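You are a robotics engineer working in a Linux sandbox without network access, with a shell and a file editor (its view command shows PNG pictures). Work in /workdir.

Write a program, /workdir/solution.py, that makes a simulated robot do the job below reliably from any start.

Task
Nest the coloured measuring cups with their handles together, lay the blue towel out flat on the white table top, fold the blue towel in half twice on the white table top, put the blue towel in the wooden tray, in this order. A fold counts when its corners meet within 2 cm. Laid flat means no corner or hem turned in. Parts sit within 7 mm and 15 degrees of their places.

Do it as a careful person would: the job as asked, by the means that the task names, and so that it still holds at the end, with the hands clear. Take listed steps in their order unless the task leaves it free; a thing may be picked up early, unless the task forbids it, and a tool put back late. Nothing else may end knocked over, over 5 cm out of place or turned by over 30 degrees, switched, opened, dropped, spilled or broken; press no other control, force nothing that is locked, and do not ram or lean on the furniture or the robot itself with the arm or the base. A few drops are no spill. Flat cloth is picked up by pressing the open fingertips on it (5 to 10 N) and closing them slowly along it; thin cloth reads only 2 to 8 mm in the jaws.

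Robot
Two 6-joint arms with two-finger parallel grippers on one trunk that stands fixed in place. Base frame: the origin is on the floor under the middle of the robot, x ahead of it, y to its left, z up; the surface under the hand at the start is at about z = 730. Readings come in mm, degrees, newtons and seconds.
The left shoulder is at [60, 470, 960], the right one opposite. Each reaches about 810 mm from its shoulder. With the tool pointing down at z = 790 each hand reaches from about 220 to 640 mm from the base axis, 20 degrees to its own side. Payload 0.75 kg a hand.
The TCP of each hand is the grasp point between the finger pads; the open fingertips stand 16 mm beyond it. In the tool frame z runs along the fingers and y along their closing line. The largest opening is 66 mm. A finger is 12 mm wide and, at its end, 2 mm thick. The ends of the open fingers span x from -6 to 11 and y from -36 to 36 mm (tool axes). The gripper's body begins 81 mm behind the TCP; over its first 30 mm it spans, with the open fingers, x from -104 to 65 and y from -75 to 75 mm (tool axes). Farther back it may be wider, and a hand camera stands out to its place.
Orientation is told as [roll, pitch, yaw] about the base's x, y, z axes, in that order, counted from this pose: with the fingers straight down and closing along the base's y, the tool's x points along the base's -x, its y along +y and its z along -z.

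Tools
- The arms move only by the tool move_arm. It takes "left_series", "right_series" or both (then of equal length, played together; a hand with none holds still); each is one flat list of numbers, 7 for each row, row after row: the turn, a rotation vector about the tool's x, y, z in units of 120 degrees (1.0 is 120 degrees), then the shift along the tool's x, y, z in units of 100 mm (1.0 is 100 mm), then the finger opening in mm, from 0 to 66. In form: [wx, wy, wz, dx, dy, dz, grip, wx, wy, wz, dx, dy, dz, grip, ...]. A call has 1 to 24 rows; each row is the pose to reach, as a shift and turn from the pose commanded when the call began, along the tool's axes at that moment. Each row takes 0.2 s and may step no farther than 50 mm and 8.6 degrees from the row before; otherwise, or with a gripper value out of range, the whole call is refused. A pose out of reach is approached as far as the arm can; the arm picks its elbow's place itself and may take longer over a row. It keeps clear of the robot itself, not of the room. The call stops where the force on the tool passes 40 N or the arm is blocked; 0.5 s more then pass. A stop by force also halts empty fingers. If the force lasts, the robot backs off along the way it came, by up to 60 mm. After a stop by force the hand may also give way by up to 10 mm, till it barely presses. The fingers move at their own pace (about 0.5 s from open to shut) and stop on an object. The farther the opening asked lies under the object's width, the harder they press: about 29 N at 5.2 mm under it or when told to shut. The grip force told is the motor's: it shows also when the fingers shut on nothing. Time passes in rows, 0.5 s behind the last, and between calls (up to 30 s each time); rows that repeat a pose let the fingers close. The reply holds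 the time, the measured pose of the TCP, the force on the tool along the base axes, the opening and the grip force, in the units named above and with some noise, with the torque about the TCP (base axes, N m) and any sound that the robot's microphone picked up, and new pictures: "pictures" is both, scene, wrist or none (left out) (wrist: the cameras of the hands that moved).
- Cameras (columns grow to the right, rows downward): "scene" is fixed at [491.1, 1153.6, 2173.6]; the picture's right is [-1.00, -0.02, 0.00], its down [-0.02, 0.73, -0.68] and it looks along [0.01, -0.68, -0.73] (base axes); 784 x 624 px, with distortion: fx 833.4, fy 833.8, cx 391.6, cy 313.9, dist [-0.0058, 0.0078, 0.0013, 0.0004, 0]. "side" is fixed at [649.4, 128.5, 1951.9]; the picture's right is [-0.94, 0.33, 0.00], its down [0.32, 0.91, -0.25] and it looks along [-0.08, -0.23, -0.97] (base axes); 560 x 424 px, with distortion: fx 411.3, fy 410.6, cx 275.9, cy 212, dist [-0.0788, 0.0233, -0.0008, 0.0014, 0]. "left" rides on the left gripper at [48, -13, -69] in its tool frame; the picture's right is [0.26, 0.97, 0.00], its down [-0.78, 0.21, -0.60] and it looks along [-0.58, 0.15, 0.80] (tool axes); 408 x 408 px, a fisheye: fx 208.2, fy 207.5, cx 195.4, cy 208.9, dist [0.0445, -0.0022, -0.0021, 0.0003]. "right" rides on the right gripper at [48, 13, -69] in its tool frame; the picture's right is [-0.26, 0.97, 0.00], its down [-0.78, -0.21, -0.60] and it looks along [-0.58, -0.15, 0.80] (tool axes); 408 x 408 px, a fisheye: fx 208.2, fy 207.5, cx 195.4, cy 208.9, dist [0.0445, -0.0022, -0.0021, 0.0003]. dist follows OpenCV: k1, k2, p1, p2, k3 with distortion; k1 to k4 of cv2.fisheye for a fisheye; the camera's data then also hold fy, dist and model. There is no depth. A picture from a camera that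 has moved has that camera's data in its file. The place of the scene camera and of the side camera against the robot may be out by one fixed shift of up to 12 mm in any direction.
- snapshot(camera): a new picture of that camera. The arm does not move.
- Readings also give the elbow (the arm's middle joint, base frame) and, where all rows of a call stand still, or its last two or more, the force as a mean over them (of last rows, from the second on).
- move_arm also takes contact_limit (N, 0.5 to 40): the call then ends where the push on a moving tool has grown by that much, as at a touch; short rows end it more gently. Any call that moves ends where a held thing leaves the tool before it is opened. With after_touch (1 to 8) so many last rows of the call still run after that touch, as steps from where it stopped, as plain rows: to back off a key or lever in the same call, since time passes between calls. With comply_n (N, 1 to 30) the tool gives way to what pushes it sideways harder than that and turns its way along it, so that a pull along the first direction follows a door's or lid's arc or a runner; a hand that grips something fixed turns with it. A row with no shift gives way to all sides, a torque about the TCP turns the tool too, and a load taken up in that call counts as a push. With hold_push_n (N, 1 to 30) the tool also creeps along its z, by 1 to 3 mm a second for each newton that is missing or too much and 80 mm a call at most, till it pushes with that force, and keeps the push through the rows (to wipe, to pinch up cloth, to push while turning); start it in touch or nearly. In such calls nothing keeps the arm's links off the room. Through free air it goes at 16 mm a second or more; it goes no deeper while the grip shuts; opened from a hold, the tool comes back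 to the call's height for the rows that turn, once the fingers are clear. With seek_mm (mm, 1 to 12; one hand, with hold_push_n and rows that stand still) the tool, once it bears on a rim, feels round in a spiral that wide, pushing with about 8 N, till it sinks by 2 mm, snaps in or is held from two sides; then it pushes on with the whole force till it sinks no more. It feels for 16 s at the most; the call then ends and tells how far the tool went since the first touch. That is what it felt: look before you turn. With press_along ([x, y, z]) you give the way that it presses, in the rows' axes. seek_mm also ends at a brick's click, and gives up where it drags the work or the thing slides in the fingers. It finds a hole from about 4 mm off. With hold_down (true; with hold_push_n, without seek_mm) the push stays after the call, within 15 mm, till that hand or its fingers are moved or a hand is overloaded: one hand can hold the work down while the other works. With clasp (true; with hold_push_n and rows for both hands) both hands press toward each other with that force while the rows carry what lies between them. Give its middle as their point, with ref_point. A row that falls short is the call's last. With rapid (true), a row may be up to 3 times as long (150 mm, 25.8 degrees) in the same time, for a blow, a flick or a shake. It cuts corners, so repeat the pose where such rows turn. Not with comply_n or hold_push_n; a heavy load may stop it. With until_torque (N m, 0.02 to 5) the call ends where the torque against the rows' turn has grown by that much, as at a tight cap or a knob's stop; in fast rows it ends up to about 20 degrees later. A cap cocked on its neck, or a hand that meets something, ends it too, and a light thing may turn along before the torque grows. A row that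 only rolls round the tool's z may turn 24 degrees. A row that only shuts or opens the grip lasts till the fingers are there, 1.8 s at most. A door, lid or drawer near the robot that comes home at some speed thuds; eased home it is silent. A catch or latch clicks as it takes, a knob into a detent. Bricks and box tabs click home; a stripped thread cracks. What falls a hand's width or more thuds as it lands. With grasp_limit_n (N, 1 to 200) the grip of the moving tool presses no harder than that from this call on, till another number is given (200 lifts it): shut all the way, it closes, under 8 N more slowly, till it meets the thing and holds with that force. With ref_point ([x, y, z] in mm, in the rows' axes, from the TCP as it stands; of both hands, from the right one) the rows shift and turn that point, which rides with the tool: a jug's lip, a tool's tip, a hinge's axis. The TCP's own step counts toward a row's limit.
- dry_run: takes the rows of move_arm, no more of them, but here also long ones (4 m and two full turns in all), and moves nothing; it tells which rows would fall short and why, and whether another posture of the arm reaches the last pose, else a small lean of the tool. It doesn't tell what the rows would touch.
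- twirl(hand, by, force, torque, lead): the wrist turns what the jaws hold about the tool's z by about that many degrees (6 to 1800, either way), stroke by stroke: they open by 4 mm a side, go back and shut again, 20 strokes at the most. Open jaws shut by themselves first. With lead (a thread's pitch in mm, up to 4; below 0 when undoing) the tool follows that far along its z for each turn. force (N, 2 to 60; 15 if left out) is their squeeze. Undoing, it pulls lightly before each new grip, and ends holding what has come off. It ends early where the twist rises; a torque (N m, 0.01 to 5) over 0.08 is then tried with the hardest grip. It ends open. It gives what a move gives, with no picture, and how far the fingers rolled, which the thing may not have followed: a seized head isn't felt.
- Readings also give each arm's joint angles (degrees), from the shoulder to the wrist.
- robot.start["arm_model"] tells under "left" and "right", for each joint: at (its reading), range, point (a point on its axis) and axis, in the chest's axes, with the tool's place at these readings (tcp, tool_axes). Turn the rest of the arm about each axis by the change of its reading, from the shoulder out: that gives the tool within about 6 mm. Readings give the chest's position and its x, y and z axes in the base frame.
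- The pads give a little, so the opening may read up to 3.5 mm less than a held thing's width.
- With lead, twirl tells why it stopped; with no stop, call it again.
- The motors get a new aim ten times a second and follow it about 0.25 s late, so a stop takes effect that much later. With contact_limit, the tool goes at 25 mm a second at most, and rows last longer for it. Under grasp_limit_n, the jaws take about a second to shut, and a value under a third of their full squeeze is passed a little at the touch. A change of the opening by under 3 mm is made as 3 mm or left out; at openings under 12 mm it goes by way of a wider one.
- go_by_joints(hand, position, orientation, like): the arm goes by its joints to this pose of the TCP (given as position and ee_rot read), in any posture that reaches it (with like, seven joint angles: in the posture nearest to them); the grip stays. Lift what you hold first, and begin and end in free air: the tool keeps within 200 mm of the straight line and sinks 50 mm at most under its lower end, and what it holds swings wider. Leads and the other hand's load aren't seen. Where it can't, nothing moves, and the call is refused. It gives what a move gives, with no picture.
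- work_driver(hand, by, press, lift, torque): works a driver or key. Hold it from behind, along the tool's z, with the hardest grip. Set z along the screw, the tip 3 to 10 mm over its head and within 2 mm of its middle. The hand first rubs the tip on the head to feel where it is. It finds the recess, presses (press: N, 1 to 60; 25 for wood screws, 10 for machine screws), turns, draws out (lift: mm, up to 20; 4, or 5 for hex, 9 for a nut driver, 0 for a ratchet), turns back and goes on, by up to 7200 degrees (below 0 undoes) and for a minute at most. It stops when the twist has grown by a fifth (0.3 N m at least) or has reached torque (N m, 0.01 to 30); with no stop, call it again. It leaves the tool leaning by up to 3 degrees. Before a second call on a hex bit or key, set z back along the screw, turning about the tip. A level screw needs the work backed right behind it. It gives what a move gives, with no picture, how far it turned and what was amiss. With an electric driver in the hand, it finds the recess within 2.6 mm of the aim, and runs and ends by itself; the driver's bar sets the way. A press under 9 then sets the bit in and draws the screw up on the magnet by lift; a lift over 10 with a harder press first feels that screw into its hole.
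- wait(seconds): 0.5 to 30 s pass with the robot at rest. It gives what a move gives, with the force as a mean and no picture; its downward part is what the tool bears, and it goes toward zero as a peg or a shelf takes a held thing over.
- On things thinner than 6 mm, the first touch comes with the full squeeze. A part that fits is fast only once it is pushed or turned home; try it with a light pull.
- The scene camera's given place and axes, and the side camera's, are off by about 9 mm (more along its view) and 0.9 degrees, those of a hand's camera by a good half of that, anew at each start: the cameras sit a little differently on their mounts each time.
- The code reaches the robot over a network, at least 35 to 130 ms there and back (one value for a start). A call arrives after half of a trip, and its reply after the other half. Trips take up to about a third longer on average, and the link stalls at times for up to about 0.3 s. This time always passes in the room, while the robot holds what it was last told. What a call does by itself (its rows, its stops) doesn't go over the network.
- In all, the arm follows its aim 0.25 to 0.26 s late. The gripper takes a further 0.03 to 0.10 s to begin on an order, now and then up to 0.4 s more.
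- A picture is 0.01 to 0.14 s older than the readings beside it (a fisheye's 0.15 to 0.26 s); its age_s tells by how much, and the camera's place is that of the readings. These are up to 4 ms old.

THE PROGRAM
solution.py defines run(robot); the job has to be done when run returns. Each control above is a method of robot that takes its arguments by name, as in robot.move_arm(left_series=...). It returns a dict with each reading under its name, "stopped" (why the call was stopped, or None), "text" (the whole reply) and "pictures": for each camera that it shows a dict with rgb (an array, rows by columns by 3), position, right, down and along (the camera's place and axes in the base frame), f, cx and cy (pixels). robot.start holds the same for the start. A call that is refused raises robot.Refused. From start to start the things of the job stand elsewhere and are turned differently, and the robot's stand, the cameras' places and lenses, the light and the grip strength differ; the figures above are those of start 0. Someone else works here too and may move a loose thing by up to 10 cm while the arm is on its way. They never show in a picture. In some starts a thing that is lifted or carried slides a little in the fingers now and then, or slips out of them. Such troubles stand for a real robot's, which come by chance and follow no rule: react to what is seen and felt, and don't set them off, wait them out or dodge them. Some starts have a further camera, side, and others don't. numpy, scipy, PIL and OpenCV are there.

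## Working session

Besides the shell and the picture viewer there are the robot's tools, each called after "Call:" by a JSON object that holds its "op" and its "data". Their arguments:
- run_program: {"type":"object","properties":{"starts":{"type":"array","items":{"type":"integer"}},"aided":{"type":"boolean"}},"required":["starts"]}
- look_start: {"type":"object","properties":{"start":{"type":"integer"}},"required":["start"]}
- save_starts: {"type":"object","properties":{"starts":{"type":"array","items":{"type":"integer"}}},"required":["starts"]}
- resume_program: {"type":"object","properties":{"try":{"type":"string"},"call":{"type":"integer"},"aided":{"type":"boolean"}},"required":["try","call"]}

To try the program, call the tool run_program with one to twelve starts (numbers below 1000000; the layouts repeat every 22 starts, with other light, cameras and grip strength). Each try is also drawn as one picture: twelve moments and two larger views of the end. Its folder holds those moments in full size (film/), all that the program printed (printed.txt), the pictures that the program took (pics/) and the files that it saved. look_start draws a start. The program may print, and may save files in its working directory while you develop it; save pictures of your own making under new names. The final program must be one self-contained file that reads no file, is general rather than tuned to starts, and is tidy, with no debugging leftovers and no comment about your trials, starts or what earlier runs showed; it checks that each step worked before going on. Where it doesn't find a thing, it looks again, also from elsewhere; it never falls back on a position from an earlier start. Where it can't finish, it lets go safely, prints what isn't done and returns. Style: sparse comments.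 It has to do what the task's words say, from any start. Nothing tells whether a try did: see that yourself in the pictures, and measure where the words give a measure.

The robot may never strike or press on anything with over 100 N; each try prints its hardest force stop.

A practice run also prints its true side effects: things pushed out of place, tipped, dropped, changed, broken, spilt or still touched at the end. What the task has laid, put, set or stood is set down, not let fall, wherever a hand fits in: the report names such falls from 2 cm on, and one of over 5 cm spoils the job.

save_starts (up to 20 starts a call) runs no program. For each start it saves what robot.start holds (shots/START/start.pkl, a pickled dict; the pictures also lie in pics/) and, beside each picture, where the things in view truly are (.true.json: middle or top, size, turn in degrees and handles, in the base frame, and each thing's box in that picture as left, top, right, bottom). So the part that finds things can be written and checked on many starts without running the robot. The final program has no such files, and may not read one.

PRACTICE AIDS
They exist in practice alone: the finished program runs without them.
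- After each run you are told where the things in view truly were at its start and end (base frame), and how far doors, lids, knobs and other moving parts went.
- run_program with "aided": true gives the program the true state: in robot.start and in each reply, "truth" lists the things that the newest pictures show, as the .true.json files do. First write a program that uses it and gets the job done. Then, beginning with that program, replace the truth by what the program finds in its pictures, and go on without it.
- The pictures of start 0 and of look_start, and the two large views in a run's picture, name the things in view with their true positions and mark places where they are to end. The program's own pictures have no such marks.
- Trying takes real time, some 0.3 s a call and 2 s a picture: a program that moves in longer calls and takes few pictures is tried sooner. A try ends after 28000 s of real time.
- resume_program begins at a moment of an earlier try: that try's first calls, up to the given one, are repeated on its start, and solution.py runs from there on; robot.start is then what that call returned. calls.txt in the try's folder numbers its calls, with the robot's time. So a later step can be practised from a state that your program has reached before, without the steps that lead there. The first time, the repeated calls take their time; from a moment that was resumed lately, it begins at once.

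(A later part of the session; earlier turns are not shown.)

```bash
cd /workdir && wc -l src/*.py dev/devlib.py dev/e1.py && cat src/p1_geom.py src/p2_arm.py
```

```text
   151 src/p1_geom.py
   262 src/p2_arm.py
   313 src/p3_sight.py
   392 src/p4_cups.py
   180 src/p5_cloth.py
   114 src/p6_hands.py
   474 src/p7_towel.py
   114 dev/devlib.py
    53 dev/e1.py
  2053 total
"""Nest the measuring cups, spread the towel, fold it twice and put it in the tray.

Lengths are in mm, angles in degrees, poses are 4x4 matrices in the base frame.
"""
import math
import re

import cv2
import numpy as np
from scipy.ndimage import binary_fill_holes, maximum_filter1d
from scipy.spatial.transform import Rotation

TABLE = 730.0
UP = np.array([0.0, 0.0, 1.0])
DOWN = np.diag([-1.0, 1.0, -1.0])
TIP = 14.5
OPEN = 66.0


class Trouble(Exception):
    """A step did not work out."""


# ---------------------------------------------------------------- geometry

def pose(p=(0, 0, 0), R=None):
    T = np.eye(4)
    T[:3, 3] = p
    if R is not None:
        T[:3, :3] = R
    return T


def turn(vector):
    return cv2.Rodrigues(np.radians(np.asarray(vector, float)))[0]


def turn_of(R):
    return Rotation.from_matrix(R).as_rotvec(degrees=True)


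def nudge(x):
    return pose(x[:3], turn(x[3:]))


def inv(T):
    return pose(-T[:3, :3].T @ T[:3, 3], T[:3, :3].T)


def carry(T, points):
    return np.asarray(points, float) @ T[:3, :3].T + T[:3, 3]


def shifted(T, by):
    return pose(by) @ T


def blend(A, B, s):
    R = A[:3, :3] @ turn(s * turn_of(A[:3, :3].T @ B[:3, :3]))
    return pose(A[:3, 3] + s * (B[:3, 3] - A[:3, 3]), R)


def gap(A, B):
    return norm(A[:3, 3] - B[:3, 3]), norm(turn_of(A[:3, :3].T @ B[:3, :3]))


def norm(v):
    return np.linalg.norm(v, axis=-1)


def unit(v):
    v = np.asarray(v, float)
    return v / (norm(v)[..., None] + 1e-12)


def heading(angle):
    return np.array([math.cos(math.radians(angle)), math.sin(math.radians(angle)), 0.0])


def bearing(v):
    return math.degrees(math.atan2(v[1], v[0]))


def wrap(angle):
    return (angle + 180) % 360 - 180


def at(xy, z):
    return np.array([xy[0], xy[1], z], float)


def hand_pose(p, yaw, lean=0.0, toward=None):
    """Fingers down, camera looking toward yaw; the fingertips lean toward the given bearing."""
    axis = heading((yaw if toward is None else toward) - 90)
    return pose(p, turn(axis * lean) @ turn(UP * yaw) @ DOWN)


def sample(image, uv):
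    uv = np.asarray(uv, np.float32)
    return cv2.remap(image, uv[..., 0], uv[..., 1], cv2.INTER_LINEAR)


class View:
    """A picture with its lens and the pose of its camera."""

    def __init__(self, picture):
        self.rgb = np.asarray(picture["rgb"])
        axes = np.array([picture["right"], picture["down"], picture["along"]], float).T
        self.pose = pose(picture["position"], Rotation.from_matrix(axes).as_matrix())
        self.focal = np.array([picture["f"], picture.get("fy", picture["f"])])
        self.centre = np.array([picture["cx"], picture["cy"]])
        self.dist = np.array(picture.get("dist", [0] * 5), float)
        self.fisheye = picture.get("model") == "fisheye"

    def pixels(self, X):
        """Pixels of points given in the camera's frame."""
        k = self.dist
        if self.fisheye:
            r = np.hypot(X[..., 0], X[..., 1]) + 1e-9
            t = np.minimum(np.arctan2(r, X[..., 2]), 1.6)
            t2 = t * t
            xy = X[..., :2] * (t * (1 + t2 * (k[0] + t2 * (k[1] + t2 * (k[2] + t2 * k[3])))) / r)[..., None]
        else:
            z = np.maximum(X[..., 2], 1e-3)
            x, y = X[..., 0] / z, X[..., 1] / z
            r2 = np.minimum(x * x + y * y, 1.5)
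            g = 1 + r2 * (k[0] + r2 * (k[1] + r2 * k[4]))
            xy = np.stack([x * g + 2 * k[2] * x * y + k[3] * (r2 + 2 * x * x),
                           y * g + 2 * k[3] * x * y + k[2] * (r2 + 2 * y * y)], -1)
        return xy * self.focal + self.centre

    def project(self, points):
        return self.pixels(carry(inv(self.pose), points))

    def rays(self, uv):
        xy = (np.asarray(uv, float).reshape(-1, 2) - self.centre) / self.focal
        if self.fisheye:
            k, seen = self.dist, norm(xy) + 1e-9
            t = seen
            for _ in range(8):
                t = seen / (1 + t**2 * (k[0] + t**2 * (k[1] + t**2 * (k[2] + t**2 * k[3]))))
            d = np.c_[xy * (np.sin(t) / seen)[:, None], np.cos(t)]
        else:
            xy = cv2.undistortPoints(xy[:, None], np.eye(3), self.dist)[:, 0]
            d = unit(np.c_[xy, np.ones(len(xy))])
        return d @ self.pose[:3, :3].T

    def on_plane(self, uv, z):
        d, eye = self.rays(uv), self.pose[:3, 3]
        return eye + d * ((z - eye[2]) / np.minimum(d[:, 2], -1e-3))[:, None]


# ---------------------------------------------------------------- arms

JOINTS = [0, 1, 3, 4, 5, 6]
STIFFNESS = np.array([3700.0, 3700.0, 4500.0, 2000.0, 2000.0, 1000.0])  # N mm per degree
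STAND_FRONT, STAND_TOP = 187.0, 855.0


def finger_points(opening, side):
    """Points on the edges of one finger, in the tool's frame."""
    s = np.linspace(0, 1, 12)[:, None, None]
    tip = np.array([[-6, 0, 15], [11, 0, 15], [-6, 3, 15], [11, 3, 15]])
    root = np.array([[-22, 0, -62], [22, 0, -62], [-22, 44, -62], [22, 44, -62]])
    return (tip + s * (root - tip) + [0, opening / 2, 0]).reshape(-1, 3) * [1, side, 1]


HAND = np.vstack([finger_points(50, -1), finger_points(50, 1),
                  [[x, y, -58] for x in (35, 68) for y in (-32, 0, 32)],
                  [[x, side * y, -81] for x, y in ((-104, 10), (-60, 45), (0, 75), (35, 55), (65, 10)) for side in (-1, 1)],
                  [50 * heading(angle) + UP * z for angle in range(0, 360, 45) for z in (-130, -200)]])


def clearance(T):
    """How far the hand, in one pose or each of many, stays from the robot's stand."""
    x, z = (T[..., k, :3] @ HAND.T + T[..., k, 3:] for k in (0, 2))
    return np.where(z < STAND_TOP, x - STAND_FRONT, 999).min(-1)


class Arm:
    """Kinematics of one arm. errors holds those of its joint readings, camera mount and base, six each."""

    def __init__(self, name, start):
        model, chest = start["arm_model"][name], np.array(start["chest position"], float).round()
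        self.name = name
        self.zero = np.array(model["at"])[JOINTS]
        self.points = np.array(model["point"])[JOINTS] + chest
        self.axes = unit(np.array(model["axis"])[JOINTS])
        self.limits = np.array(model["range"])[JOINTS]
        self.home = pose(model["tcp"] + chest, Rotation.from_matrix(np.array(model["tool_axes"]).T).as_matrix())
        self.shoulder = self.points[1]
        self.errors = np.zeros(18)
        self.blur = 0.0
        self.read(start)
        self.mount = inv(self.forward(self.q)) @ View(start["pictures"][name]).pose
        self.goal = self.q.copy()
        self.aim = None
        self.way = np.zeros(6)
        self.offset = np.zeros(3)
        self.grip = OPEN

    def forward(self, q, jacobian=False):
        R, t, axes, points = np.eye(3), np.zeros(3), [], []
        for axis, point, angle in zip(self.axes, self.points, q - self.zero):
            axes.append(R @ axis)
            points.append(R @ point + t)
            R = R @ turn(axis * angle)
            t = points[-1] - R @ point
        T = pose(t, R) @ self.home
        if not jacobian:
            return T
        axes = np.array(axes)
        return T, np.vstack([np.radians(np.cross(axes, T[:3, 3] - points).T), axes.T])

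    def miss(self, q, target):
        T, J = self.forward(q, True)
        return np.r_[target[:3, 3] - T[:3, 3], turn_of(target[:3, :3] @ T[:3, :3].T)], J

    def solve(self, target, q=None):
        """Joint readings at which the tool truly has this pose; None if out of reach."""
        q = (self.goal if q is None else q) + self.errors[:6]
        target = inv(self.base(self.errors)) @ shifted(target, self.offset)
        for _ in range(40):
            e, J = self.miss(q, target)
            if np.abs(e).max() < 0.01:
                q = q - self.errors[:6]
                return q if self.room(q) > 0 else None
            step = np.linalg.solve(J.T @ J + 1e-3 * np.eye(6), J.T @ e)
            q = q + step * min(1, 15 / np.abs(step).max())
        return None

    def seed(self, target):
        """Joint angles near those of a usual posture for this pose."""
        azimuth = bearing(target[:3, 3] - self.shoulder)
        roll = wrap(bearing(-target[:3, 0]) - azimuth)
        side = np.sign(self.axes[0, 2])
        return np.array([side * azimuth, 30, 80, 0, 70, -side * roll])

    def room(self, q):
        """Least distance to a joint's limit or to the stretched elbow."""
        spare = np.minimum(q - self.limits[:, 0], self.limits[:, 1] - q) - 1
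        return min(spare.min(), q[2] + self.errors[2] - 24)

    def read(self, reply):
        told = np.array(reply[self.name + "_joint angles"])[JOINTS]
        R = Rotation.from_euler("xyz", reply[self.name + "_ee_rot"], degrees=True).as_matrix() @ DOWN
        e, J = self.miss(told, pose(reply[self.name + "_position"], R))
        self.q = told + np.linalg.solve(J.T @ J + 2 * np.eye(6), J.T @ e)
        self.width, self.squeeze = reply[self.name + "_width"], reply[self.name + "_grasp_force"]
        self.force = np.array(reply.get(self.name + "_mean force", reply[self.name + "_ft_force"]))

    def base(self, errors):
        return pose(self.shoulder) @ nudge(errors[12:]) @ pose(-self.shoulder)

    def tool(self, q=None):
        return self.base(self.errors) @ self.forward((self.q if q is None else q) + self.errors[:6])

    def wanted(self):
        return shifted(self.tool(self.goal), -self.offset)

    def trim(self, height=True):
        """Makes up, from now on, for what the tool misses its goal by in free air."""
        error = (self.tool() - self.wanted())[:3, 3]
        self.offset[:2] -= (0.7 * error[:2]).clip(-2.5, 2.5)
        self.offset[2] = (self.offset[2] - height * error[2]).clip(-9, 9)

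    def holds(self):
        return self.grip == 0 and self.width > 0.8

    def camera(self, q, errors=None):
        errors = self.errors if errors is None else errors
        return self.base(errors) @ self.forward(q + errors[:6]) @ self.mount @ nudge(errors[6:12])

    def lag(self, q, way):
        """How far each joint stays off its aim when it moves the given way (-1 to 1)."""
        T = self.forward(q)
        reach = norm((T[:3, 3] - 200 * T[:3, 2] - self.shoulder)[:2])
        rising = np.array([-0.15, 0.35, -0.1, -0.13, -0.25, -0.2])
        falling = np.array([0.15, 0.0052 * reach, 0.85, 0.13, 0.25, 0.2])
        return (rising + falling) / 2 + way * (rising - falling) / 2

    def aims(self, goals, push=0.0):
        """Joint aims that make the soft joints follow these goals, pressing down with push newtons."""
        aims = []
        for q in goals:
            step = q - self.goal
            self.way = np.where(np.abs(step) > 0.02, np.sign(step), self.way)
            self.goal = q
            torque = -push * np.degrees(self.forward(q, True)[1][2])
            aims.append(q - self.lag(q, self.way) + torque / STIFFNESS)
        return aims


class Rig:
    """Moves the arms in the true frame and takes their pictures."""

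    def __init__(self, robot):
        self.robot = robot
        self.left, self.right = self.arms = [Arm(name, robot.start) for name in ("left", "right")]
        self.stopped = None

    def note(self, reply):
        for arm in self.arms:
            arm.read(reply)
        self.stopped = reply["stopped"] or ("out of reach" if "out of reach" in reply["text"] else None)

    def command(self, arm, aim):
        """Goes by the joints; unlike rows, this does not depend on what was commanded before."""
        T = arm.forward(aim)
        angles = Rotation.from_matrix(T[:3, :3] @ DOWN).as_euler("xyz", degrees=True)
        try:
            self.note(self.robot.go_by_joints(hand=arm.name, position=T[:3, 3].tolist(), orientation=angles.tolist(),
                                              like=np.insert(aim, 2, 0).tolist()))
        except self.robot.Refused as refusal:
            self.stopped = str(refusal)
        arm.aim = arm.q.copy() if self.stopped else aim

    def jump(self, arm, q):
        self.command(arm, arm.aims([q])[0])
        self.check_stop([arm])

    def check_stop(self, arms):
        """After a stop the arms are told to stay where they are."""
        reason = self.stopped
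        if reason:
            for arm in arms:
                arm.goal, arm.way = arm.q.copy(), np.zeros(6)
                self.command(arm, arm.aims([arm.goal])[0])
            raise Trouble(f"move stopped: {reason}")

    def send(self, aims, grips=None, landed=False):
        """Plays joint aims, given per arm as lists of equal length, with an opening for each.

        Cloth that buckles between fingers on the table counts as lost now and then; landed plays on through that.
        """
        arms, rows = list(aims), []
        last = {arm: arm.aim for arm in arms}
        for k in range(len(aims[arms[0]])):
            steps = [gap(arm.forward(last[arm]), arm.forward(aims[arm][k])) for arm in arms]
            parts = max(1, *(math.ceil(max(d / 46, a / 8)) for d, a in steps))
            for s in np.arange(1, parts + 1) / parts:
                rows.append({arm: (last[arm] + s * (aims[arm][k] - last[arm]),
                                   grips[arm][k] if grips and arm in grips else arm.grip) for arm in arms})
            last = {arm: aims[arm][k] for arm in arms}
        while rows:
            series, played = {}, 24
            for arm in arms:
                origin, numbers = inv(arm.forward(arm.aim)), []
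                for row in rows[:played]:
                    arm.aim, arm.grip = row[arm]
                    T = origin @ arm.forward(arm.aim)
                    numbers += [*turn_of(T[:3, :3]) / 120, *T[:3, 3] / 100, arm.grip]
                series[arm.name + "_series"] = [float(x) for x in numbers]
            self.note(self.robot.move_arm(**series))
            lost = landed and re.search(r"row (\d+).*left the tool", self.stopped or "")
            if lost:
                played = int(lost[1])
                for arm in arms:
                    self.command(arm, rows[played - 1][arm][0])
            else:
                self.check_stop(arms)
            rows = rows[played:]

    def follow(self, paths, step=35.0, swing=7.0):
        """Takes each arm along straight lines through its list of poses, all arms in step."""
        goals = {arm: [arm.goal] for arm in paths}
        last = {arm: arm.wanted() for arm in paths}
        for targets in zip(*paths.values()):
            targets = dict(zip(paths, targets))
            gaps = [gap(last[arm], T) for arm, T in targets.items()]
            count = max(1, *(math.ceil(max(d / step, a / swing)) for d, a in gaps))
            for arm, T in targets.items():
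                for s in np.arange(1, count + 1) / count:
                    q = arm.solve(blend(last[arm], T, s), goals[arm][-1])
                    if q is None:
                        raise Trouble(f"the {arm.name} hand cannot reach {T[:3, 3].round()}")
                    goals[arm].append(q)
            last = targets
        self.send({arm: arm.aims(qs[1:]) for arm, qs in goals.items()})

    def move(self, arm, *targets, **pace):
        self.follow({arm: targets}, **pace)

    def travel(self, goals):
        """Takes each arm to its joint angles along a straight line in joint space."""
        count = 1
        for arm, q in goals.items():
            arm.offset[:2] = 0
            poses = [arm.forward(arm.goal + s * (q - arm.goal)) for s in np.linspace(0, 1, 9)]
            d, a = np.max([gap(A, B) for A, B in zip(poses, poses[1:])], 0) * 8
            count = max(count, math.ceil(d / 42), math.ceil(a / 7.5))
        shares = np.arange(1, count + 1) / count
        self.send({arm: arm.aims([arm.goal + s * (q - arm.goal) for s in shares]) for arm, q in goals.items()})

    def lower(self, targets, heights, step=4.0):
        """Descends in stages to these heights over the targets; the first stage has to end in free air."""
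        for stage, height in enumerate(heights):
            for arm in targets if stage else ():
                arm.trim(height=stage == 1)
            self.follow({arm: [shifted(T, UP * height)] for arm, T in targets.items()}, step=step)

    def fingers(self, arms, opening, step=OPEN):
        rows = max(1, int(min(abs(arm.grip - opening) for arm in arms) / step))
        grips = {arm: np.linspace(arm.grip, opening, rows + 1)[1:] for arm in arms}
        self.send({arm: [arm.aim] * rows for arm in arms}, grips)

    def look(self, *arms):
        """Pictures from the hands at rest, with their cameras' true poses."""
        self.note(self.robot.wait(seconds=0.5))
        views = [View(self.robot.snapshot(camera=arm.name)["pictures"][arm.name]) for arm in arms]
        for view, arm in zip(views, arms):
            view.arm, view.q, view.opening, view.pose = arm, arm.q.copy(), arm.width, arm.camera(arm.q)
        return [balance(view) for view in views]
```

```bash
cd /workdir && cat src/p6_hands.py
```

```text
# ---------------------------------------------------------------- handling cloth

PINCH = 50.0
PRESS = 5.0


def fingertips(point, yaw, lean=0.0, toward=None):
    """The tool's pose that has the ends of its fingers at point."""
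    return hand_pose(point + UP * 6 * abs(math.sin(math.radians(lean))), yaw, lean, toward) @ pose((-PAD, 0, -TIP))


def tip_of(T):
    return carry(T, (PAD, 0, TIP))


def yaw_at(arm, T):
    """The hand's yaw, counted the way its wrist has turned to it."""
    azimuth = bearing(T[:3, 3] - arm.shoulder)
    return azimuth + wrap(bearing(T[:3, 1]) - 90 - azimuth)


def tilted(T, angle, toward):
    """Turns the tool about its fingertips so that they point more toward the given bearing."""
    return pose(tip_of(T), turn(angle * heading(toward - 90))) @ pose(-tip_of(T)) @ T


def outstretched(arm, T):
    """Leans the tool away from the shoulder as far as the reach demands."""
    toward = bearing(tip_of(T) - arm.shoulder)
    for angle in range(max(0, int(tip_of(T)[2] - arm.shoulder[2]) // 6), 112, 2):
        if strain(arm, tilted(T, angle, toward)) < 563:
            break
    return tilted(T, angle, toward)


def scooping(pin, inward, yaw, opening):
    """One fingertip on the folded towel at pin, the other on the table outside its corner."""
    opening = max(opening, 6)
    roll = min(24, math.degrees(math.asin(min(1, 6 / opening))))
    between = -math.cos(math.radians(roll)) * heading(inward) + math.sin(math.radians(roll)) * UP
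    return tilted(fingertips(pin + between * opening / 2, yaw), roll, inward)


def stroke(rig, paths, openings, push):
    """Presses the fingertips down while they slide through the poses and the openings."""
    aims, grips = {}, {}
    for arm, path in paths.items():
        goals = [arm.goal]
        for T in path:
            goals.append(arm.solve(T, goals[-1]))
            if goals[-1] is None:
                raise Trouble(f"the {arm.name} hand cannot reach {T[:3, 3].round()}")
        aims[arm] = arm.aims(goals[:1], push / 2) + arm.aims(goals[:1] * 2 + goals[1:], push)
        grips[arm] = np.r_[[arm.grip] * 3, openings]
    rig.send(aims, grips, landed=True)


def steps(start, end):
    """Openings from start to end, in steps that the gripper makes properly."""
    return np.linspace(start, end, int(abs(end - start) / 4.9) + 1)[1:]


def rub(rig, slides, opening, push=PRESS, slow=1):
    """Opens or shuts the fingers along the cloth while each hand slides by the given amount."""
    openings = np.repeat(steps(next(iter(slides)).grip, opening), slow)
    shares = np.arange(1, len(openings) + 1) / len(openings)
    stroke(rig, {arm: [shifted(arm.wanted(), by * s) for s in shares] for arm, by in slides.items()}, openings, push)


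def alight(rig, poses, opening):
    """Comes down from above until the fingertips just touch."""
    for arm in poses:
        arm.grip = opening
    bring(rig, {arm: shifted(T, UP * 80) for arm, T in poses.items()})
    rig.follow({arm: [shifted(T, UP * h) for h in (55, 38)] for arm, T in poses.items()})
    rig.lower(poses, [20, 10, 2], step=4.6)


def bring(rig, poses):
    goals = {arm: reach_for(arm, T) for arm, T in poses.items()}
    if any(q is None for q in goals.values()):
        raise Trouble("a place is out of reach")
    rig.travel(goals)


def rise(rig, arms, height=70.0):
    rig.follow({arm: [shifted(arm.wanted(), UP * h) for h in (8, 25, height)] for arm in arms})


def sweep(rig, stations, step=20.0):
    """Takes the hands through a list of stations, each a pose per arm, and checks that they still hold."""
    rig.follow({arm: [station[arm] for station in stations] for arm in stations[0]}, step=step)
    if not all(arm.holds() for arm in stations[0]):
        raise Trouble("the towel slipped")


def tauten(rig, pair, width, limit, step):
    """Draws the hands apart until the cloth holds them back. pair gives their poses for a width."""
    while True:
        sweep(rig, [pair(width)], 30)
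        span = norm(tip_of(rig.left.tool()) - tip_of(rig.right.tool()))
        print('      span', round(width), round(width - span, 1), rig.left.force[1], rig.right.force[1])  # DEBUG
        if width - span > 8 or width >= limit:
            return min(width, span + 5)
        width = min(width + step, limit)


def draping(hang, run):
    """Distances and heights along which hanging cloth is laid so that its lower end trails all the time."""
    heights = np.array([1.13, 1.03, 0.97, 0.915, 0.75, 0.5, 0.26, 0.1]) * hang
    trailing = np.array([0, 0, 0.12, 0.2, 0.445, 0.725, 0.91, 0.98]) * hang
    return list(zip(trailing + np.array([0, 0.2, 0.4, 0.6, 0.7, 0.8, 0.9, 0.95]) * (run - hang), heights))
```

```bash
cd /workdir && cat src/p7_towel.py
```

```text
# ---------------------------------------------------------------- spreading, folding and stowing the towel

class Fold:
    """A fold made by pinching both ends of its crease, lifting, and laying the doubled towel down again."""

    def __init__(self, opening, push, shift, insets, turning, laying):
        self.opening, self.push, self.shift, self.insets = opening, push, shift, insets
        self.turning, self.laying = turning, laying
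        self.slow, self.test = 1, False  # DEBUG


# Stations: distance from the place of the crease, height, roll of the hands.
FOLDS = [Fold(50, 5.0, 3, (19, 19), (190, 230, 10), [(275, 225, 15), (255, 202, 15), (215, 190, 15), (185, 173, 15),
                                                     (140, 140, 20), (70, 70, 25), (20, 10, 28)]),
         Fold(66, 4.0, 2, (19, 19), (150, 155, 10), [(205, 150, 15), (185, 126, 15), (145, 113, 15), (115, 96, 18),
                                                     (70, 62, 25), (20, 12, 28)])]
HANG = 262.0
CREASE = np.array([335.0, -76.0, TABLE])
SIZES = [(WIDTH - 3, LENGTH), (LENGTH / 2 - 3, WIDTH), (WIDTH / 2, LENGTH / 2 - 3)]


class Towel:
    def __init__(self, rig, cups):
        self.rig, self.cups = rig, cups
        self.sides = {rig.left: 1, rig.right: -1}
        self.tray = self.heights = self.near = None
        self.middle = -90.0
        self.laid = []
        self.misses = 0
        self.style, self.pull, self.scoop = (50, 6), 6, (48, 5)

    # What is where

    def look_at_tray(self):
        """Finds the tray and notes how high things stand on the table. Returns the pictures."""
        rig, arm, views = self.rig, self.rig.right, []
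        arm.grip = OPEN
        place = at((450, -470), 0) if self.tray is None else self.tray[:3, 3]
        for aside in ((0, -70), (90, 0), (-90, 0), (0, 150)):
            bring(rig, {arm: outstretched(arm, fingertips(at(place[:2] + aside, TABLE + 270), 90))})
            views += rig.look(arm)
            tray = find_tray(views)
            if tray is not None:
                self.tray = tray
                if norm((tray[:3, 3] - place)[:2]) < 45 + 100 * (len(views) > 1):
                    break
        if self.tray is None:
            raise Trouble("the tray is not to be seen")
        outside = (np.abs(carry(inv(self.tray), MAP)[..., :2]) - np.array(TRAY[:2]) / 2).max(-1)
        self.heights = np.float32(np.where(outside > 0, 0, np.where(outside > -12, TRAY[2], TRAY_FLOOR)))
        for cup in self.cups:
            for point, radius in zip(*cup.footprint()):
                self.heights[norm((MAP - point)[..., :2]) < radius] = cup.foot + cup.height - TABLE
        lane = self.heights[:, np.abs(MAP[0, :, 0] - 520) < 30].any(1)
        ys = MAP[:, 0, 1]
        self.middle = (ys[lane & (ys < -90)].max(initial=-400) + ys[lane & (ys > -90)].min(initial=220)) / 2
        return views

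    def scan(self):
        rig, views = self.rig, []
        for x, aside in ((335, 150), (490, 170)):
            for arm in rig.arms:
                arm.grip = OPEN
            bring(rig, {arm: outstretched(arm, fingertips(np.array([x, self.middle + 15 + side * aside, TABLE + 235]), -10 * side))
                        for arm, side in self.sides.items()})
            views += rig.look(*rig.arms)
        self.near = near_edge(views) if self.near is None else self.near
        return Chart(views)

    def touches(self, T):
        points = carry(T, HAND)
        heights = on_map(cv2.dilate(self.heights, disc(7)), points[None])[0]
        return ((heights > TRAY_FLOOR) & (points[:, 2] < TABLE + heights + 8)).any()

    def pinch_pose(self, arm, point, yaw, slack=20, flips=(0,)):
        """The easiest pose for a pinch at point whose ridge runs about along yaw, or None."""
        options = []
        point = at(point, TABLE + min(TRAY_FLOOR, on_map(self.heights, point[None, None])[0, 0]))
        for twist in range(-slack, slack + 1, 10):
            for flip in flips:
                for lean in (0, 10, -10, 20, -20, 28, -28, 35, -35):
                    T = fingertips(point, yaw + twist + flip, lean)
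                    if strain(arm, T) < 578 and clearance(T) > 0:
                        options.append((abs(lean) + abs(twist) + 0.1 * flip + 0.6 * max(0, strain(arm, T) - 550), T))
        for _, T in sorted(options, key=lambda option: option[0]):
            qs = [reach_for(arm, shifted(T, UP * h)) for h in (0, 80)]
            if all(q is not None and arm.room(q) > 2 and q[4] > 12 for q in qs) and not self.touches(T):
                return T
        return None

    def bite(self, chart, corner):
        """The point nearest to the corner at which both fingertips are on the cloth; farther in after a miss."""
        inward = heading(corner.inward)
        across = np.cross(UP, inward) * (PINCH / 2 + 3)
        for inset in range(26 if corner.blunt > 8 else 34, 60, 3):
            point = corner.tip + inward * inset
            if on_map(chart.mask, np.array([[point - across, point + across]])).all():
                break
        return point + inward * 5 * (self.misses % 4)

    def twist(self):
        return (0, 35, -35, 70)[self.misses % 4]

    def pinch(self, poses, slides=None, opening=PINCH):
        rig, slides = self.rig, slides or {arm: 0 * UP for arm in poses}
        alight(rig, poses, opening)
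        rub(rig, slides, 0, PRESS + 1.5 * (self.misses % 3))
        print('   shut', [(arm.name, tip_of(poses[arm]).round(), arm.width, round(tip_of(arm.tool())[2] - TABLE, 1), arm.offset) for arm in poses])  # DEBUG
        self.misses += 1
        if not all(arm.holds() for arm in poses):
            rub(rig, {arm: -by for arm, by in slides.items()}, opening)
            raise Trouble("a pinch missed the towel")
        sweep(rig, [{arm: shifted(arm.wanted(), UP * h) for arm in poses} for h in (8, 25, 70)], 35)
        self.misses = 0

    def let_go(self):
        """Lays down whatever the hands still hold and lifts them clear."""
        rig = self.rig
        empty = [arm for arm in rig.arms if not arm.holds() and arm.wanted()[2, 3] < TABLE + 110]
        if empty:
            rig.fingers(empty, PINCH)
            rig.follow({arm: [outstretched(arm, shifted(arm.wanted(), UP * h)) for h in (20, 100)] for arm in empty})
        holding = [arm for arm in rig.arms if arm.holds()]
        if not holding:
            return
        if len(holding) == 1:
            park(rig, rig.left if holding[0] is rig.right else rig.right)
        paths = {}
        for arm in holding:
            tip = tip_of(arm.wanted())
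            spot = at(tip[:2].clip((320, self.middle - 180), (560, self.middle + 180)), TABLE)
            heights = max(70, (tip[2] - TABLE) / 2), 70, 18
            paths[arm] = [outstretched(arm, fingertips(spot + UP * h, bearing(arm.wanted()[:3, 1]) - 90)) for h in heights]
        rig.follow(paths, step=25)
        rig.fingers(holding, PINCH)
        rig.follow({arm: [path[1], outstretched(arm, shifted(path[1], UP * 60))] for arm, path in paths.items()})

    # Spreading

    def trail(self, chart):
        """Hangs the towel from the right hand and draws it out, so that its lowest corner trails behind."""
        rig, arm = self.rig, self.rig.right
        spots = [(self.bite(chart, corner), corner.inward) for corner in sorted(chart.corners, key=lambda c: -c.tip[1])]
        inside = MAP[cv2.erode(chart.mask, disc(20)) > 0][::60]
        spots += [(point, 45) for point in inside[norm(inside - arm.shoulder).argsort()]]
        spots = [(point, yaw + self.twist()) for point, yaw in spots[self.misses // 2:] + spots]
        grasp = next((T for T in (self.pinch_pose(arm, *spot, slack=60) for spot in spots) if T is not None), None)
        if grasp is None:
            return self.fetch(spots)
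        park(rig, rig.left)
        self.pinch({arm: grasp})
        bring(rig, {arm: outstretched(arm, fingertips(np.array([380, -120, TABLE + 300]), 20, 20, 50))})
        stations = [((360, 90, 535), 60, 80), ((358, 70, 490), 65, 74), ((355, -20, 415), 75, 62),
                    ((350, -210, 265), 90, 42), ((340, -400, 110), 90, 25)]
        stations = [{arm: fingertips(np.array(point) + UP * TABLE, yaw, lean)} for point, yaw, lean in stations]
        sweep(rig, stations[:1], 30)
        rig.note(rig.robot.wait(seconds=1.0))
        sweep(rig, stations[1:])
        return None

    def fetch(self, spots):
        """Draws a towel that the right hand cannot reach to the middle."""
        arm = self.rig.left
        grasp = next((T for T in (self.pinch_pose(arm, *spot, slack=90) for spot in spots) if T is not None), None)
        if grasp is None:
            raise Trouble("the towel is out of reach")
        self.pinch({arm: grasp})
        sweep(self.rig, [{arm: outstretched(arm, fingertips(np.array([380, -60, TABLE + h]), -45))} for h in (250, 120)])

    def double_over(self, chart):
        """Lays the towel out doubled along a diagonal, which bares all four corners."""
        rig, left, right = self.rig, self.rig.left, self.rig.right
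        self.trail(chart)
        if not right.holds():
            return self.let_go()
        left.grip, views = OPEN, []
        for place in ((330, -10), (400, -70)):
            bring(rig, {left: outstretched(left, fingertips(at(place, TABLE + 220), 0))})
            views += rig.look(left)
        chart = Chart(views)
        self.last = chart  # DEBUG
        corner = max(chart.corners, key=lambda c: c.tip[1], default=None)
        if corner is None:
            raise Trouble("the towel's lowest corner is not to be seen")
        grasp = self.pinch_pose(left, self.bite(chart, corner), corner.inward, slack=40)
        print('   trailed', corner.tip, round(corner.angle), round(corner.blunt), round(corner.inward))  # DEBUG
        if grasp is None:
            raise Trouble("the towel's lowest corner is out of reach")
        width = min(norm(tip_of(grasp) - tip_of(right.tool())), 410)
        self.pinch({left: grasp})

        def pair(x, height, width):
            return {arm: outstretched(arm, fingertips(np.array([x, self.middle + side * width / 2, TABLE + height]), -90 * side, 10))
                    for arm, side in self.sides.items()}

        sweep(rig, [pair(340, 240, width)], 25)
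        width = tauten(rig, lambda width: pair(330, 320, width), width, 455, 18)
        self.lay_away(lambda x, height: pair(x, height, width), 235 if width > 385 else HANG)
        return None

    def lay_away(self, pair, hang):
        """Lays hanging cloth down from the table's near edge on. pair gives the hands' poses for an x and a height."""
        rig, start, end = self.rig, max(self.near - 20, 225), max(self.near, 225) + 55 + hang
        sweep(rig, [pair(start, 1.25 * hang)], 30)
        sweep(rig, [pair(start + x, height) for x, height in draping(hang, end - start)])
        rig.fingers(rig.arms, PINCH)
        rig.follow({arm: [pair(end, height)[arm] for height in (50, 120)] for arm in rig.arms})

    def hems(self, chart):
        """Pairs of corners joined by a long hem that lies on top, the left one first, with the side the cloth is on."""
        found = []
        for a in chart.corners:
            for b in chart.corners:
                if 335 < norm(b.tip - a.tip) < 455 and abs((b.tip - a.tip)[1]) > 200:
                    score, beyond = chart.hem(a.tip, b.tip), b.tip[1] < a.tip[1]
                    print('   hem', a.tip[:2], b.tip[:2], round(score, 2), a.square, b.square)  # DEBUG
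                    if score > 0.6:
                        found.append((score, (a, b) if beyond else (b, a), beyond))
        return found

    @staticmethod
    def crease_lean(arm, point, yaw):
        return next((lean for lean in range(20, 36, 2) if strain(arm, fingertips(point, yaw, lean)) < 556), 36)

    def crease_pose(self, arm, point, yaw):
        return fingertips(point, yaw, self.crease_lean(arm, point, yaw))

    def site(self):
        """The middle of the place for the flat towel, and the bearing of its short sides."""
        free = cv2.distanceTransform(np.uint8(self.heights == 0), cv2.DIST_L2, 5) * CELL
        s, t = np.meshgrid(np.linspace(-WIDTH / 2, WIDTH / 2 + 60, 12), [-LENGTH / 2, LENGTH / 2])
        best = -math.inf, None
        for angle in (-12, -8, -4, 0):
            d, n = heading(angle), heading(angle + 90)
            for x in range(390, 461, 10):
                for y in range(-120, -29, 5):
                    middle = np.array([x, y, TABLE])
                    sides = middle + s[..., None] * d + t[..., None] * n
                    ends = {arm: self.crease_pose(arm, middle - side * 126 * d, angle) for arm, side in self.sides.items()}
                    reach = max(strain(arm, T) for arm, T in ends.items())
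                    start = norm((middle + 229 * d + 195 * n - self.rig.left.shoulder)[:2])
                    margins = np.array([on_map(free, sides).min(), sides[..., 0].min() - self.near + 15, 590 - reach,
                                        2 * (745 - start), 20 + 2 * clearance(ends[self.rig.left]), -45 - y])
                    best = max(best, (-np.exp(-margins / 10).sum(), (middle, angle)), key=lambda option: option[0])
        return best[1]

    def hem_grips(self, corners):
        """Pinches by two square corners that raise one ridge along the hem between them, or None."""
        hem, poses = bearing(corners[1].tip - corners[0].tip), {}
        opening, margin = self.style
        for (arm, side), corner in zip(self.sides.items(), corners):
            twist = math.copysign(45, wrap(hem + 90 - 90 * side - corner.inward))
            point = corner.apex + 13 * heading(corner.inward + twist) + (margin - 3 + opening / 2) * heading(corner.inward - twist)
            poses[arm] = self.pinch_pose(arm, point, corner.inward + twist, 0) if corner.square else None
            if poses[arm] is None:
                return None
        return poses

    def corner_grips(self, chart, corners, away):
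        """Pinches that raise a ridge into each corner, and the slides that keep the hem between them from stretching."""
        hem, poses, slides = corners[1].tip - corners[0].tip, {}, {}
        for (arm, side), corner in zip(self.sides.items(), corners):
            poses[arm] = self.pinch_pose(arm, self.bite(chart, corner), corner.inward, 30 if away else 10, (0, 180) if away else (0,))
            if poses[arm] is None:
                return None, None
            askew = abs(wrap(corner.inward - bearing(side * hem)))
            slides[arm] = heading(corner.inward) * min(22, askew / 2)
        return poses, slides

    def lay(self, chart, corners, away):
        """Lifts the towel by two corners and draws it down onto the table, toward the robot or away from it."""
        rig = self.rig
        hem, square = corners[1].tip - corners[0].tip, all(corner.square for corner in corners)
        poses, slides = self.hem_grips(corners) if self.style else None, None
        ridge = poses is not None
        if not ridge:
            poses, slides = self.corner_grips(chart, corners, away)
        if poses is None:
            return False
        opening, margin = self.style if ridge else (PINCH, 0)
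        hang = WIDTH - opening - margin if ridge else HANG
        self.used = away, self.style if ridge else None, self.pull  # DEBUG
        self.pinch(poses, slides, opening)
        middle, angle = (np.array([400, self.middle, TABLE]), 0) if away else self.site()
        d, n = heading(angle), heading(angle + 90)
        slack = min(max(LENGTH - 7 - norm(hem), 0), 50 if square else 10)
        width = norm(tip_of(rig.left.wanted()) - tip_of(rig.right.wanted())) + slack
        yaws = {arm: side * np.clip(side * (yaw_at(arm, poses[arm]) + wrap(angle - 90 - bearing(hem))), -170, 70)
                for arm, side in self.sides.items()}
        print('   lay', self.used, middle, angle, round(width), [round(y) for y in yaws.values()])  # DEBUG

        def pair(s, height, width):
            return {arm: outstretched(arm, fingertips(middle + s * d + side * width / 2 * n + UP * height, yaws[arm]))
                    for arm, side in self.sides.items()}

        self.laid.append(away)
        sweep(rig, [pair(-30, 200, width - 10)], 30)
        width = tauten(rig, lambda width: pair(0 if away else 60, 320, width), width - 6, width + (self.pull if square else 30), 9)
        if away:
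            self.lay_away(lambda x, height: pair(x - middle[0], height, width), hang)
            return True
        start = next(s for s in range(290, 0, -10) if norm((middle + s * d + width / 2 * n - rig.left.shoulder)[:2]) < 740)
        end = WIDTH / 2 - hang - margin if ridge else -105
        sweep(rig, [pair(start, 1.2 * hang, width)], 30)
        rig.note(rig.robot.wait(seconds=0.7))
        probe(rig, 'hanging', 'scene')  # DEBUG
        sweep(rig, [pair(start - s, height, width) for s, height in draping(hang, start - end)])
        for arm in rig.arms:
            arm.trim()
        if ridge:
            sweep(rig, [pair(end, margin + 4, width), pair(end + margin, 3, width)], 6)
            probe(rig, 'landed', 'left')  # DEBUG
            rub(rig, {arm: -(opening / 2 + 4 + margin) * d for arm in rig.arms}, min(opening + 8, OPEN), 4)
        else:
            sweep(rig, [pair(-103, 12, width), pair(-105, 3, width)], 6)
            rub(rig, {arm: -25 * heading(yaws[arm]) for arm in rig.arms}, 55, 4)
        rise(rig, rig.arms)
        return True

    def spread(self, chart):
        """Takes one step toward a flat towel. Corners that hung free in one lay are clean for the next."""
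        laid, options = self.laid, []
        if len(laid) < 7 and chart.area > 0.5 * LENGTH * WIDTH:
            for score, corners, near in self.hems(chart):
                square = all(corner.square for corner in corners)
                if laid:
                    score += square + (1.5 * near if laid[-1] else 0.5 * (not near))
                options.append((score, corners, not (laid and near and square and laid[-2:] != [False] * 2)))
        for _, corners, away in sorted(options, key=lambda option: -option[0]):
            if self.lay(chart, corners, away):
                return
        self.laid = []
        self.double_over(chart)

    def close_up(self, arm, corner):
        """A pose from which the hand's camera sees the corner from near by."""
        for yaw in np.array([0, -45, 45, -90, 90, -135, 135]) * self.sides[arm]:
            T = outstretched(arm, fingertips(corner - 45 * heading(yaw) + UP * 55, yaw))
            if clearance(T) > 0 and not self.touches(T) and reach_for(arm, T) is not None:
                return T
        return outstretched(arm, fingertips(corner + UP * 135, 0))

    def corner_views(self, box):
        rig, views = self.rig, []
        for corners in ((box[3], box[2]), (box[0], box[1])):
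            poses = {arm: self.close_up(arm, corner) for arm, corner in zip(rig.arms, corners)}
            bring(rig, {arm: shifted(T, UP * 60) for arm, T in poses.items()})
            rig.follow({arm: [T] for arm, T in poses.items()})
            views += rig.look(*rig.arms)
            rig.follow({arm: [shifted(T, UP * 60)] for arm, T in poses.items()})
        return views

    # Folding

    def fold(self, box, fold):
        """Halves the towel; box holds its corners anticlockwise from the near left one."""
        rig = self.rig
        near, far = (box[0] + box[1]) / 2, (box[2] + box[3]) / 2
        across = bearing(near - far)
        near, far = near - fold.insets[0] * heading(across), far + fold.insets[1] * heading(across)
        middle, width = (near + far) / 2 + fold.shift * heading(across + 90), norm(near - far)
        leans = {arm: self.crease_lean(arm, middle + side * width / 2 * heading(across), across + 180)
                 for arm, side in self.sides.items()}
        leans[rig.left] = max(leans[rig.left], leans[rig.right] - 6)

        def bar(centre, height, across, roll, leans):
            return {arm: tilted(fingertips(centre + side * width / 2 * heading(across) + UP * height,
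                                           across + 90 + 90 * side, side * leans[arm]), roll, across - 90)
                    for arm, side in self.sides.items()}

        print('   fold', middle, round(across), round(width), leans.values())  # DEBUG
        alight(rig, bar(middle, 0, across, 0, leans), fold.opening)
        still = {arm: 0 * UP for arm in rig.arms}
        probe(rig, 'touch', 'right')  # DEBUG
        rub(rig, still, 0, fold.push, fold.slow)
        print('   shut', [(arm.width, arm.squeeze) for arm in rig.arms])  # DEBUG
        probe(rig, 'shut', 'left', 'right')  # DEBUG
        if fold.test or not all(arm.holds() and arm.width < 8 for arm in rig.arms):
            rub(rig, still, fold.opening, fold.push)
            rise(rig, rig.arms)
            raise Trouble("the crease did not come up between the fingers")
        d, easy = heading(-8), {rig.left: 10, rig.right: 5}
        s, height, roll = fold.turning
        stations = [bar(middle, h, across, 0, leans) for h in (10, 40, height - 12)]
        stations.append(bar(CREASE + s * d, height, 125, roll, {rig.left: 25, rig.right: 15}))
        stations += [bar(CREASE + s * d, height, 82, roll, easy) for s, height, roll in fold.laying]
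        stations = [{arm: outstretched(arm, T) for arm, T in station.items()} for station in stations]
        sweep(rig, stations[:2])
        probe(rig, 'lifted', 'left', 'right')  # DEBUG
        sweep(rig, stations[2:5])
        probe(rig, 'hanging', 'scene')  # DEBUG
        sweep(rig, stations[5:], 15)
        probe(rig, 'landed', 'scene')  # DEBUG
        rig.fingers(rig.arms, 24)
        rig.follow({arm: [shifted(T, -17 * d + UP * 15), outstretched(arm, shifted(T, -28 * d + UP * 70))]
                    for arm, T in stations[-1].items()}, step=15)

    # Stowing

    def stow(self, box):
        """Takes the folded towel by the corner where its four tips meet and lays it into the tray."""
        rig, arm = self.rig, self.rig.right
        corner = box[2]
        inward = bearing(unit(box[1] - corner) + unit(box[3] - corner))
        park(rig, rig.left)
        self.look_at_tray()
        pin, yaw = corner + self.scoop[0] * heading(inward), inward - 90
        alight(rig, {arm: scooping(pin, inward, yaw, OPEN)}, OPEN)
        probe(rig, 'touch', 'right')  # DEBUG
        openings = steps(OPEN, 0)
        stroke(rig, {arm: [shifted(scooping(pin, inward, yaw, opening), UP * 2) for opening in openings]}, openings, self.scoop[1])
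        probe(rig, 'shut', 'right')  # DEBUG
        print('   scooped', arm.width, arm.squeeze)  # DEBUG

        def way(*stations):
            return [{arm: outstretched(arm, tilted(fingertips(point, yaw), roll, yaw + 90))} for point, yaw, roll in stations]

        d = heading(inward)
        sweep(rig, way((pin + UP * 12, yaw, 18), (pin + 15 * d + UP * 65, yaw, 8)))
        probe(rig, 'lifted', 'right')  # DEBUG
        along = yaw_of(self.tray) + (34 if self.tray[0, 3] > 420 else 214)
        n, turned = heading(along), along + 11 - 90
        centre = self.tray[:3, 3] + (self.scoop[0] - 33) * n
        sweep(rig, way((pin + 60 * d + UP * 170, yaw, 0), (pin + 70 * d + UP * 265, yaw, 0),
                       (centre + 145 * n + UP * 275, turned, 0)), 25)
        probe(rig, 'hanging', 'scene')  # DEBUG
        sweep(rig, way(*[(centre + s * n + UP * height, turned, roll) for s, height, roll in (
            (145, 240, 0), (130, 221, 5), (95, 207, 10), (45, 172, 15), (-25, 98, 18), (-85, 22, 22))]), 15)
        pin = centre - 91 * n
        rig.move(arm, *[shifted(scooping(pin, along + 11, turned, 0), UP * h) for h in (8, 4, 2)])
        probe(rig, 'landed', 'right')  # DEBUG
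        openings = steps(6, self.scoop[0] + 8)
        stroke(rig, {arm: [shifted(scooping(pin, along + 11, turned, opening), UP * 2) for opening in openings]}, openings, 2)
        rise(rig, [arm])

    def stowed(self):
        """Tells whether the towel lies folded within the tray, and returns what is seen of it."""
        chart = Chart(self.look_at_tray(), TABLE + TRAY_FLOOR + 3)
        self.last = chart  # DEBUG
        if not chart.whole:
            return False, chart
        inside = np.abs(carry(inv(self.tray), chart.outline)[:, :2]).max(0) < np.array(TRAY[:2]) / 2 - 5
        size = np.sort(cv2.minAreaRect(np.float32(chart.outline[:, :2]))[1])
        print('   stowed', inside, size, round(chart.area))  # DEBUG
        return inside.all() and np.abs(size - SIZES[2]).max() < 25, chart

    def finish(self):
        folds = None
        self.look_at_tray()
        for _ in range(24):
            try:
                chart = self.scan()
                self.last = chart  # DEBUG
                if not chart.found:
                    folds, chart = None, self.stowed()[1]
                if not chart.found:
                    raise Trouble("the towel is not to be seen")
                stages = [0] if folds is None else range(folds, min(folds + 2, 3))
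                folds = next((stage for stage in stages if chart.measures(*SIZES[stage])), None)
                print('state', folds, round(chart.area / LENGTH / WIDTH, 2), self.rig.robot.t, len(self.rig.robot.log) - 1 + self.rig.robot.base, truth_of(self.rig.robot))  # DEBUG
                if folds is None:
                    self.spread(chart)
                elif folds < 2:
                    self.fold(chart.box, FOLDS[folds])
                else:
                    self.stow(chart.box)
                    if self.stowed()[0]:
                        return
            except Trouble as trouble:
                print(trouble)
                self.let_go()
        raise Trouble("the towel is not folded in the tray")
```

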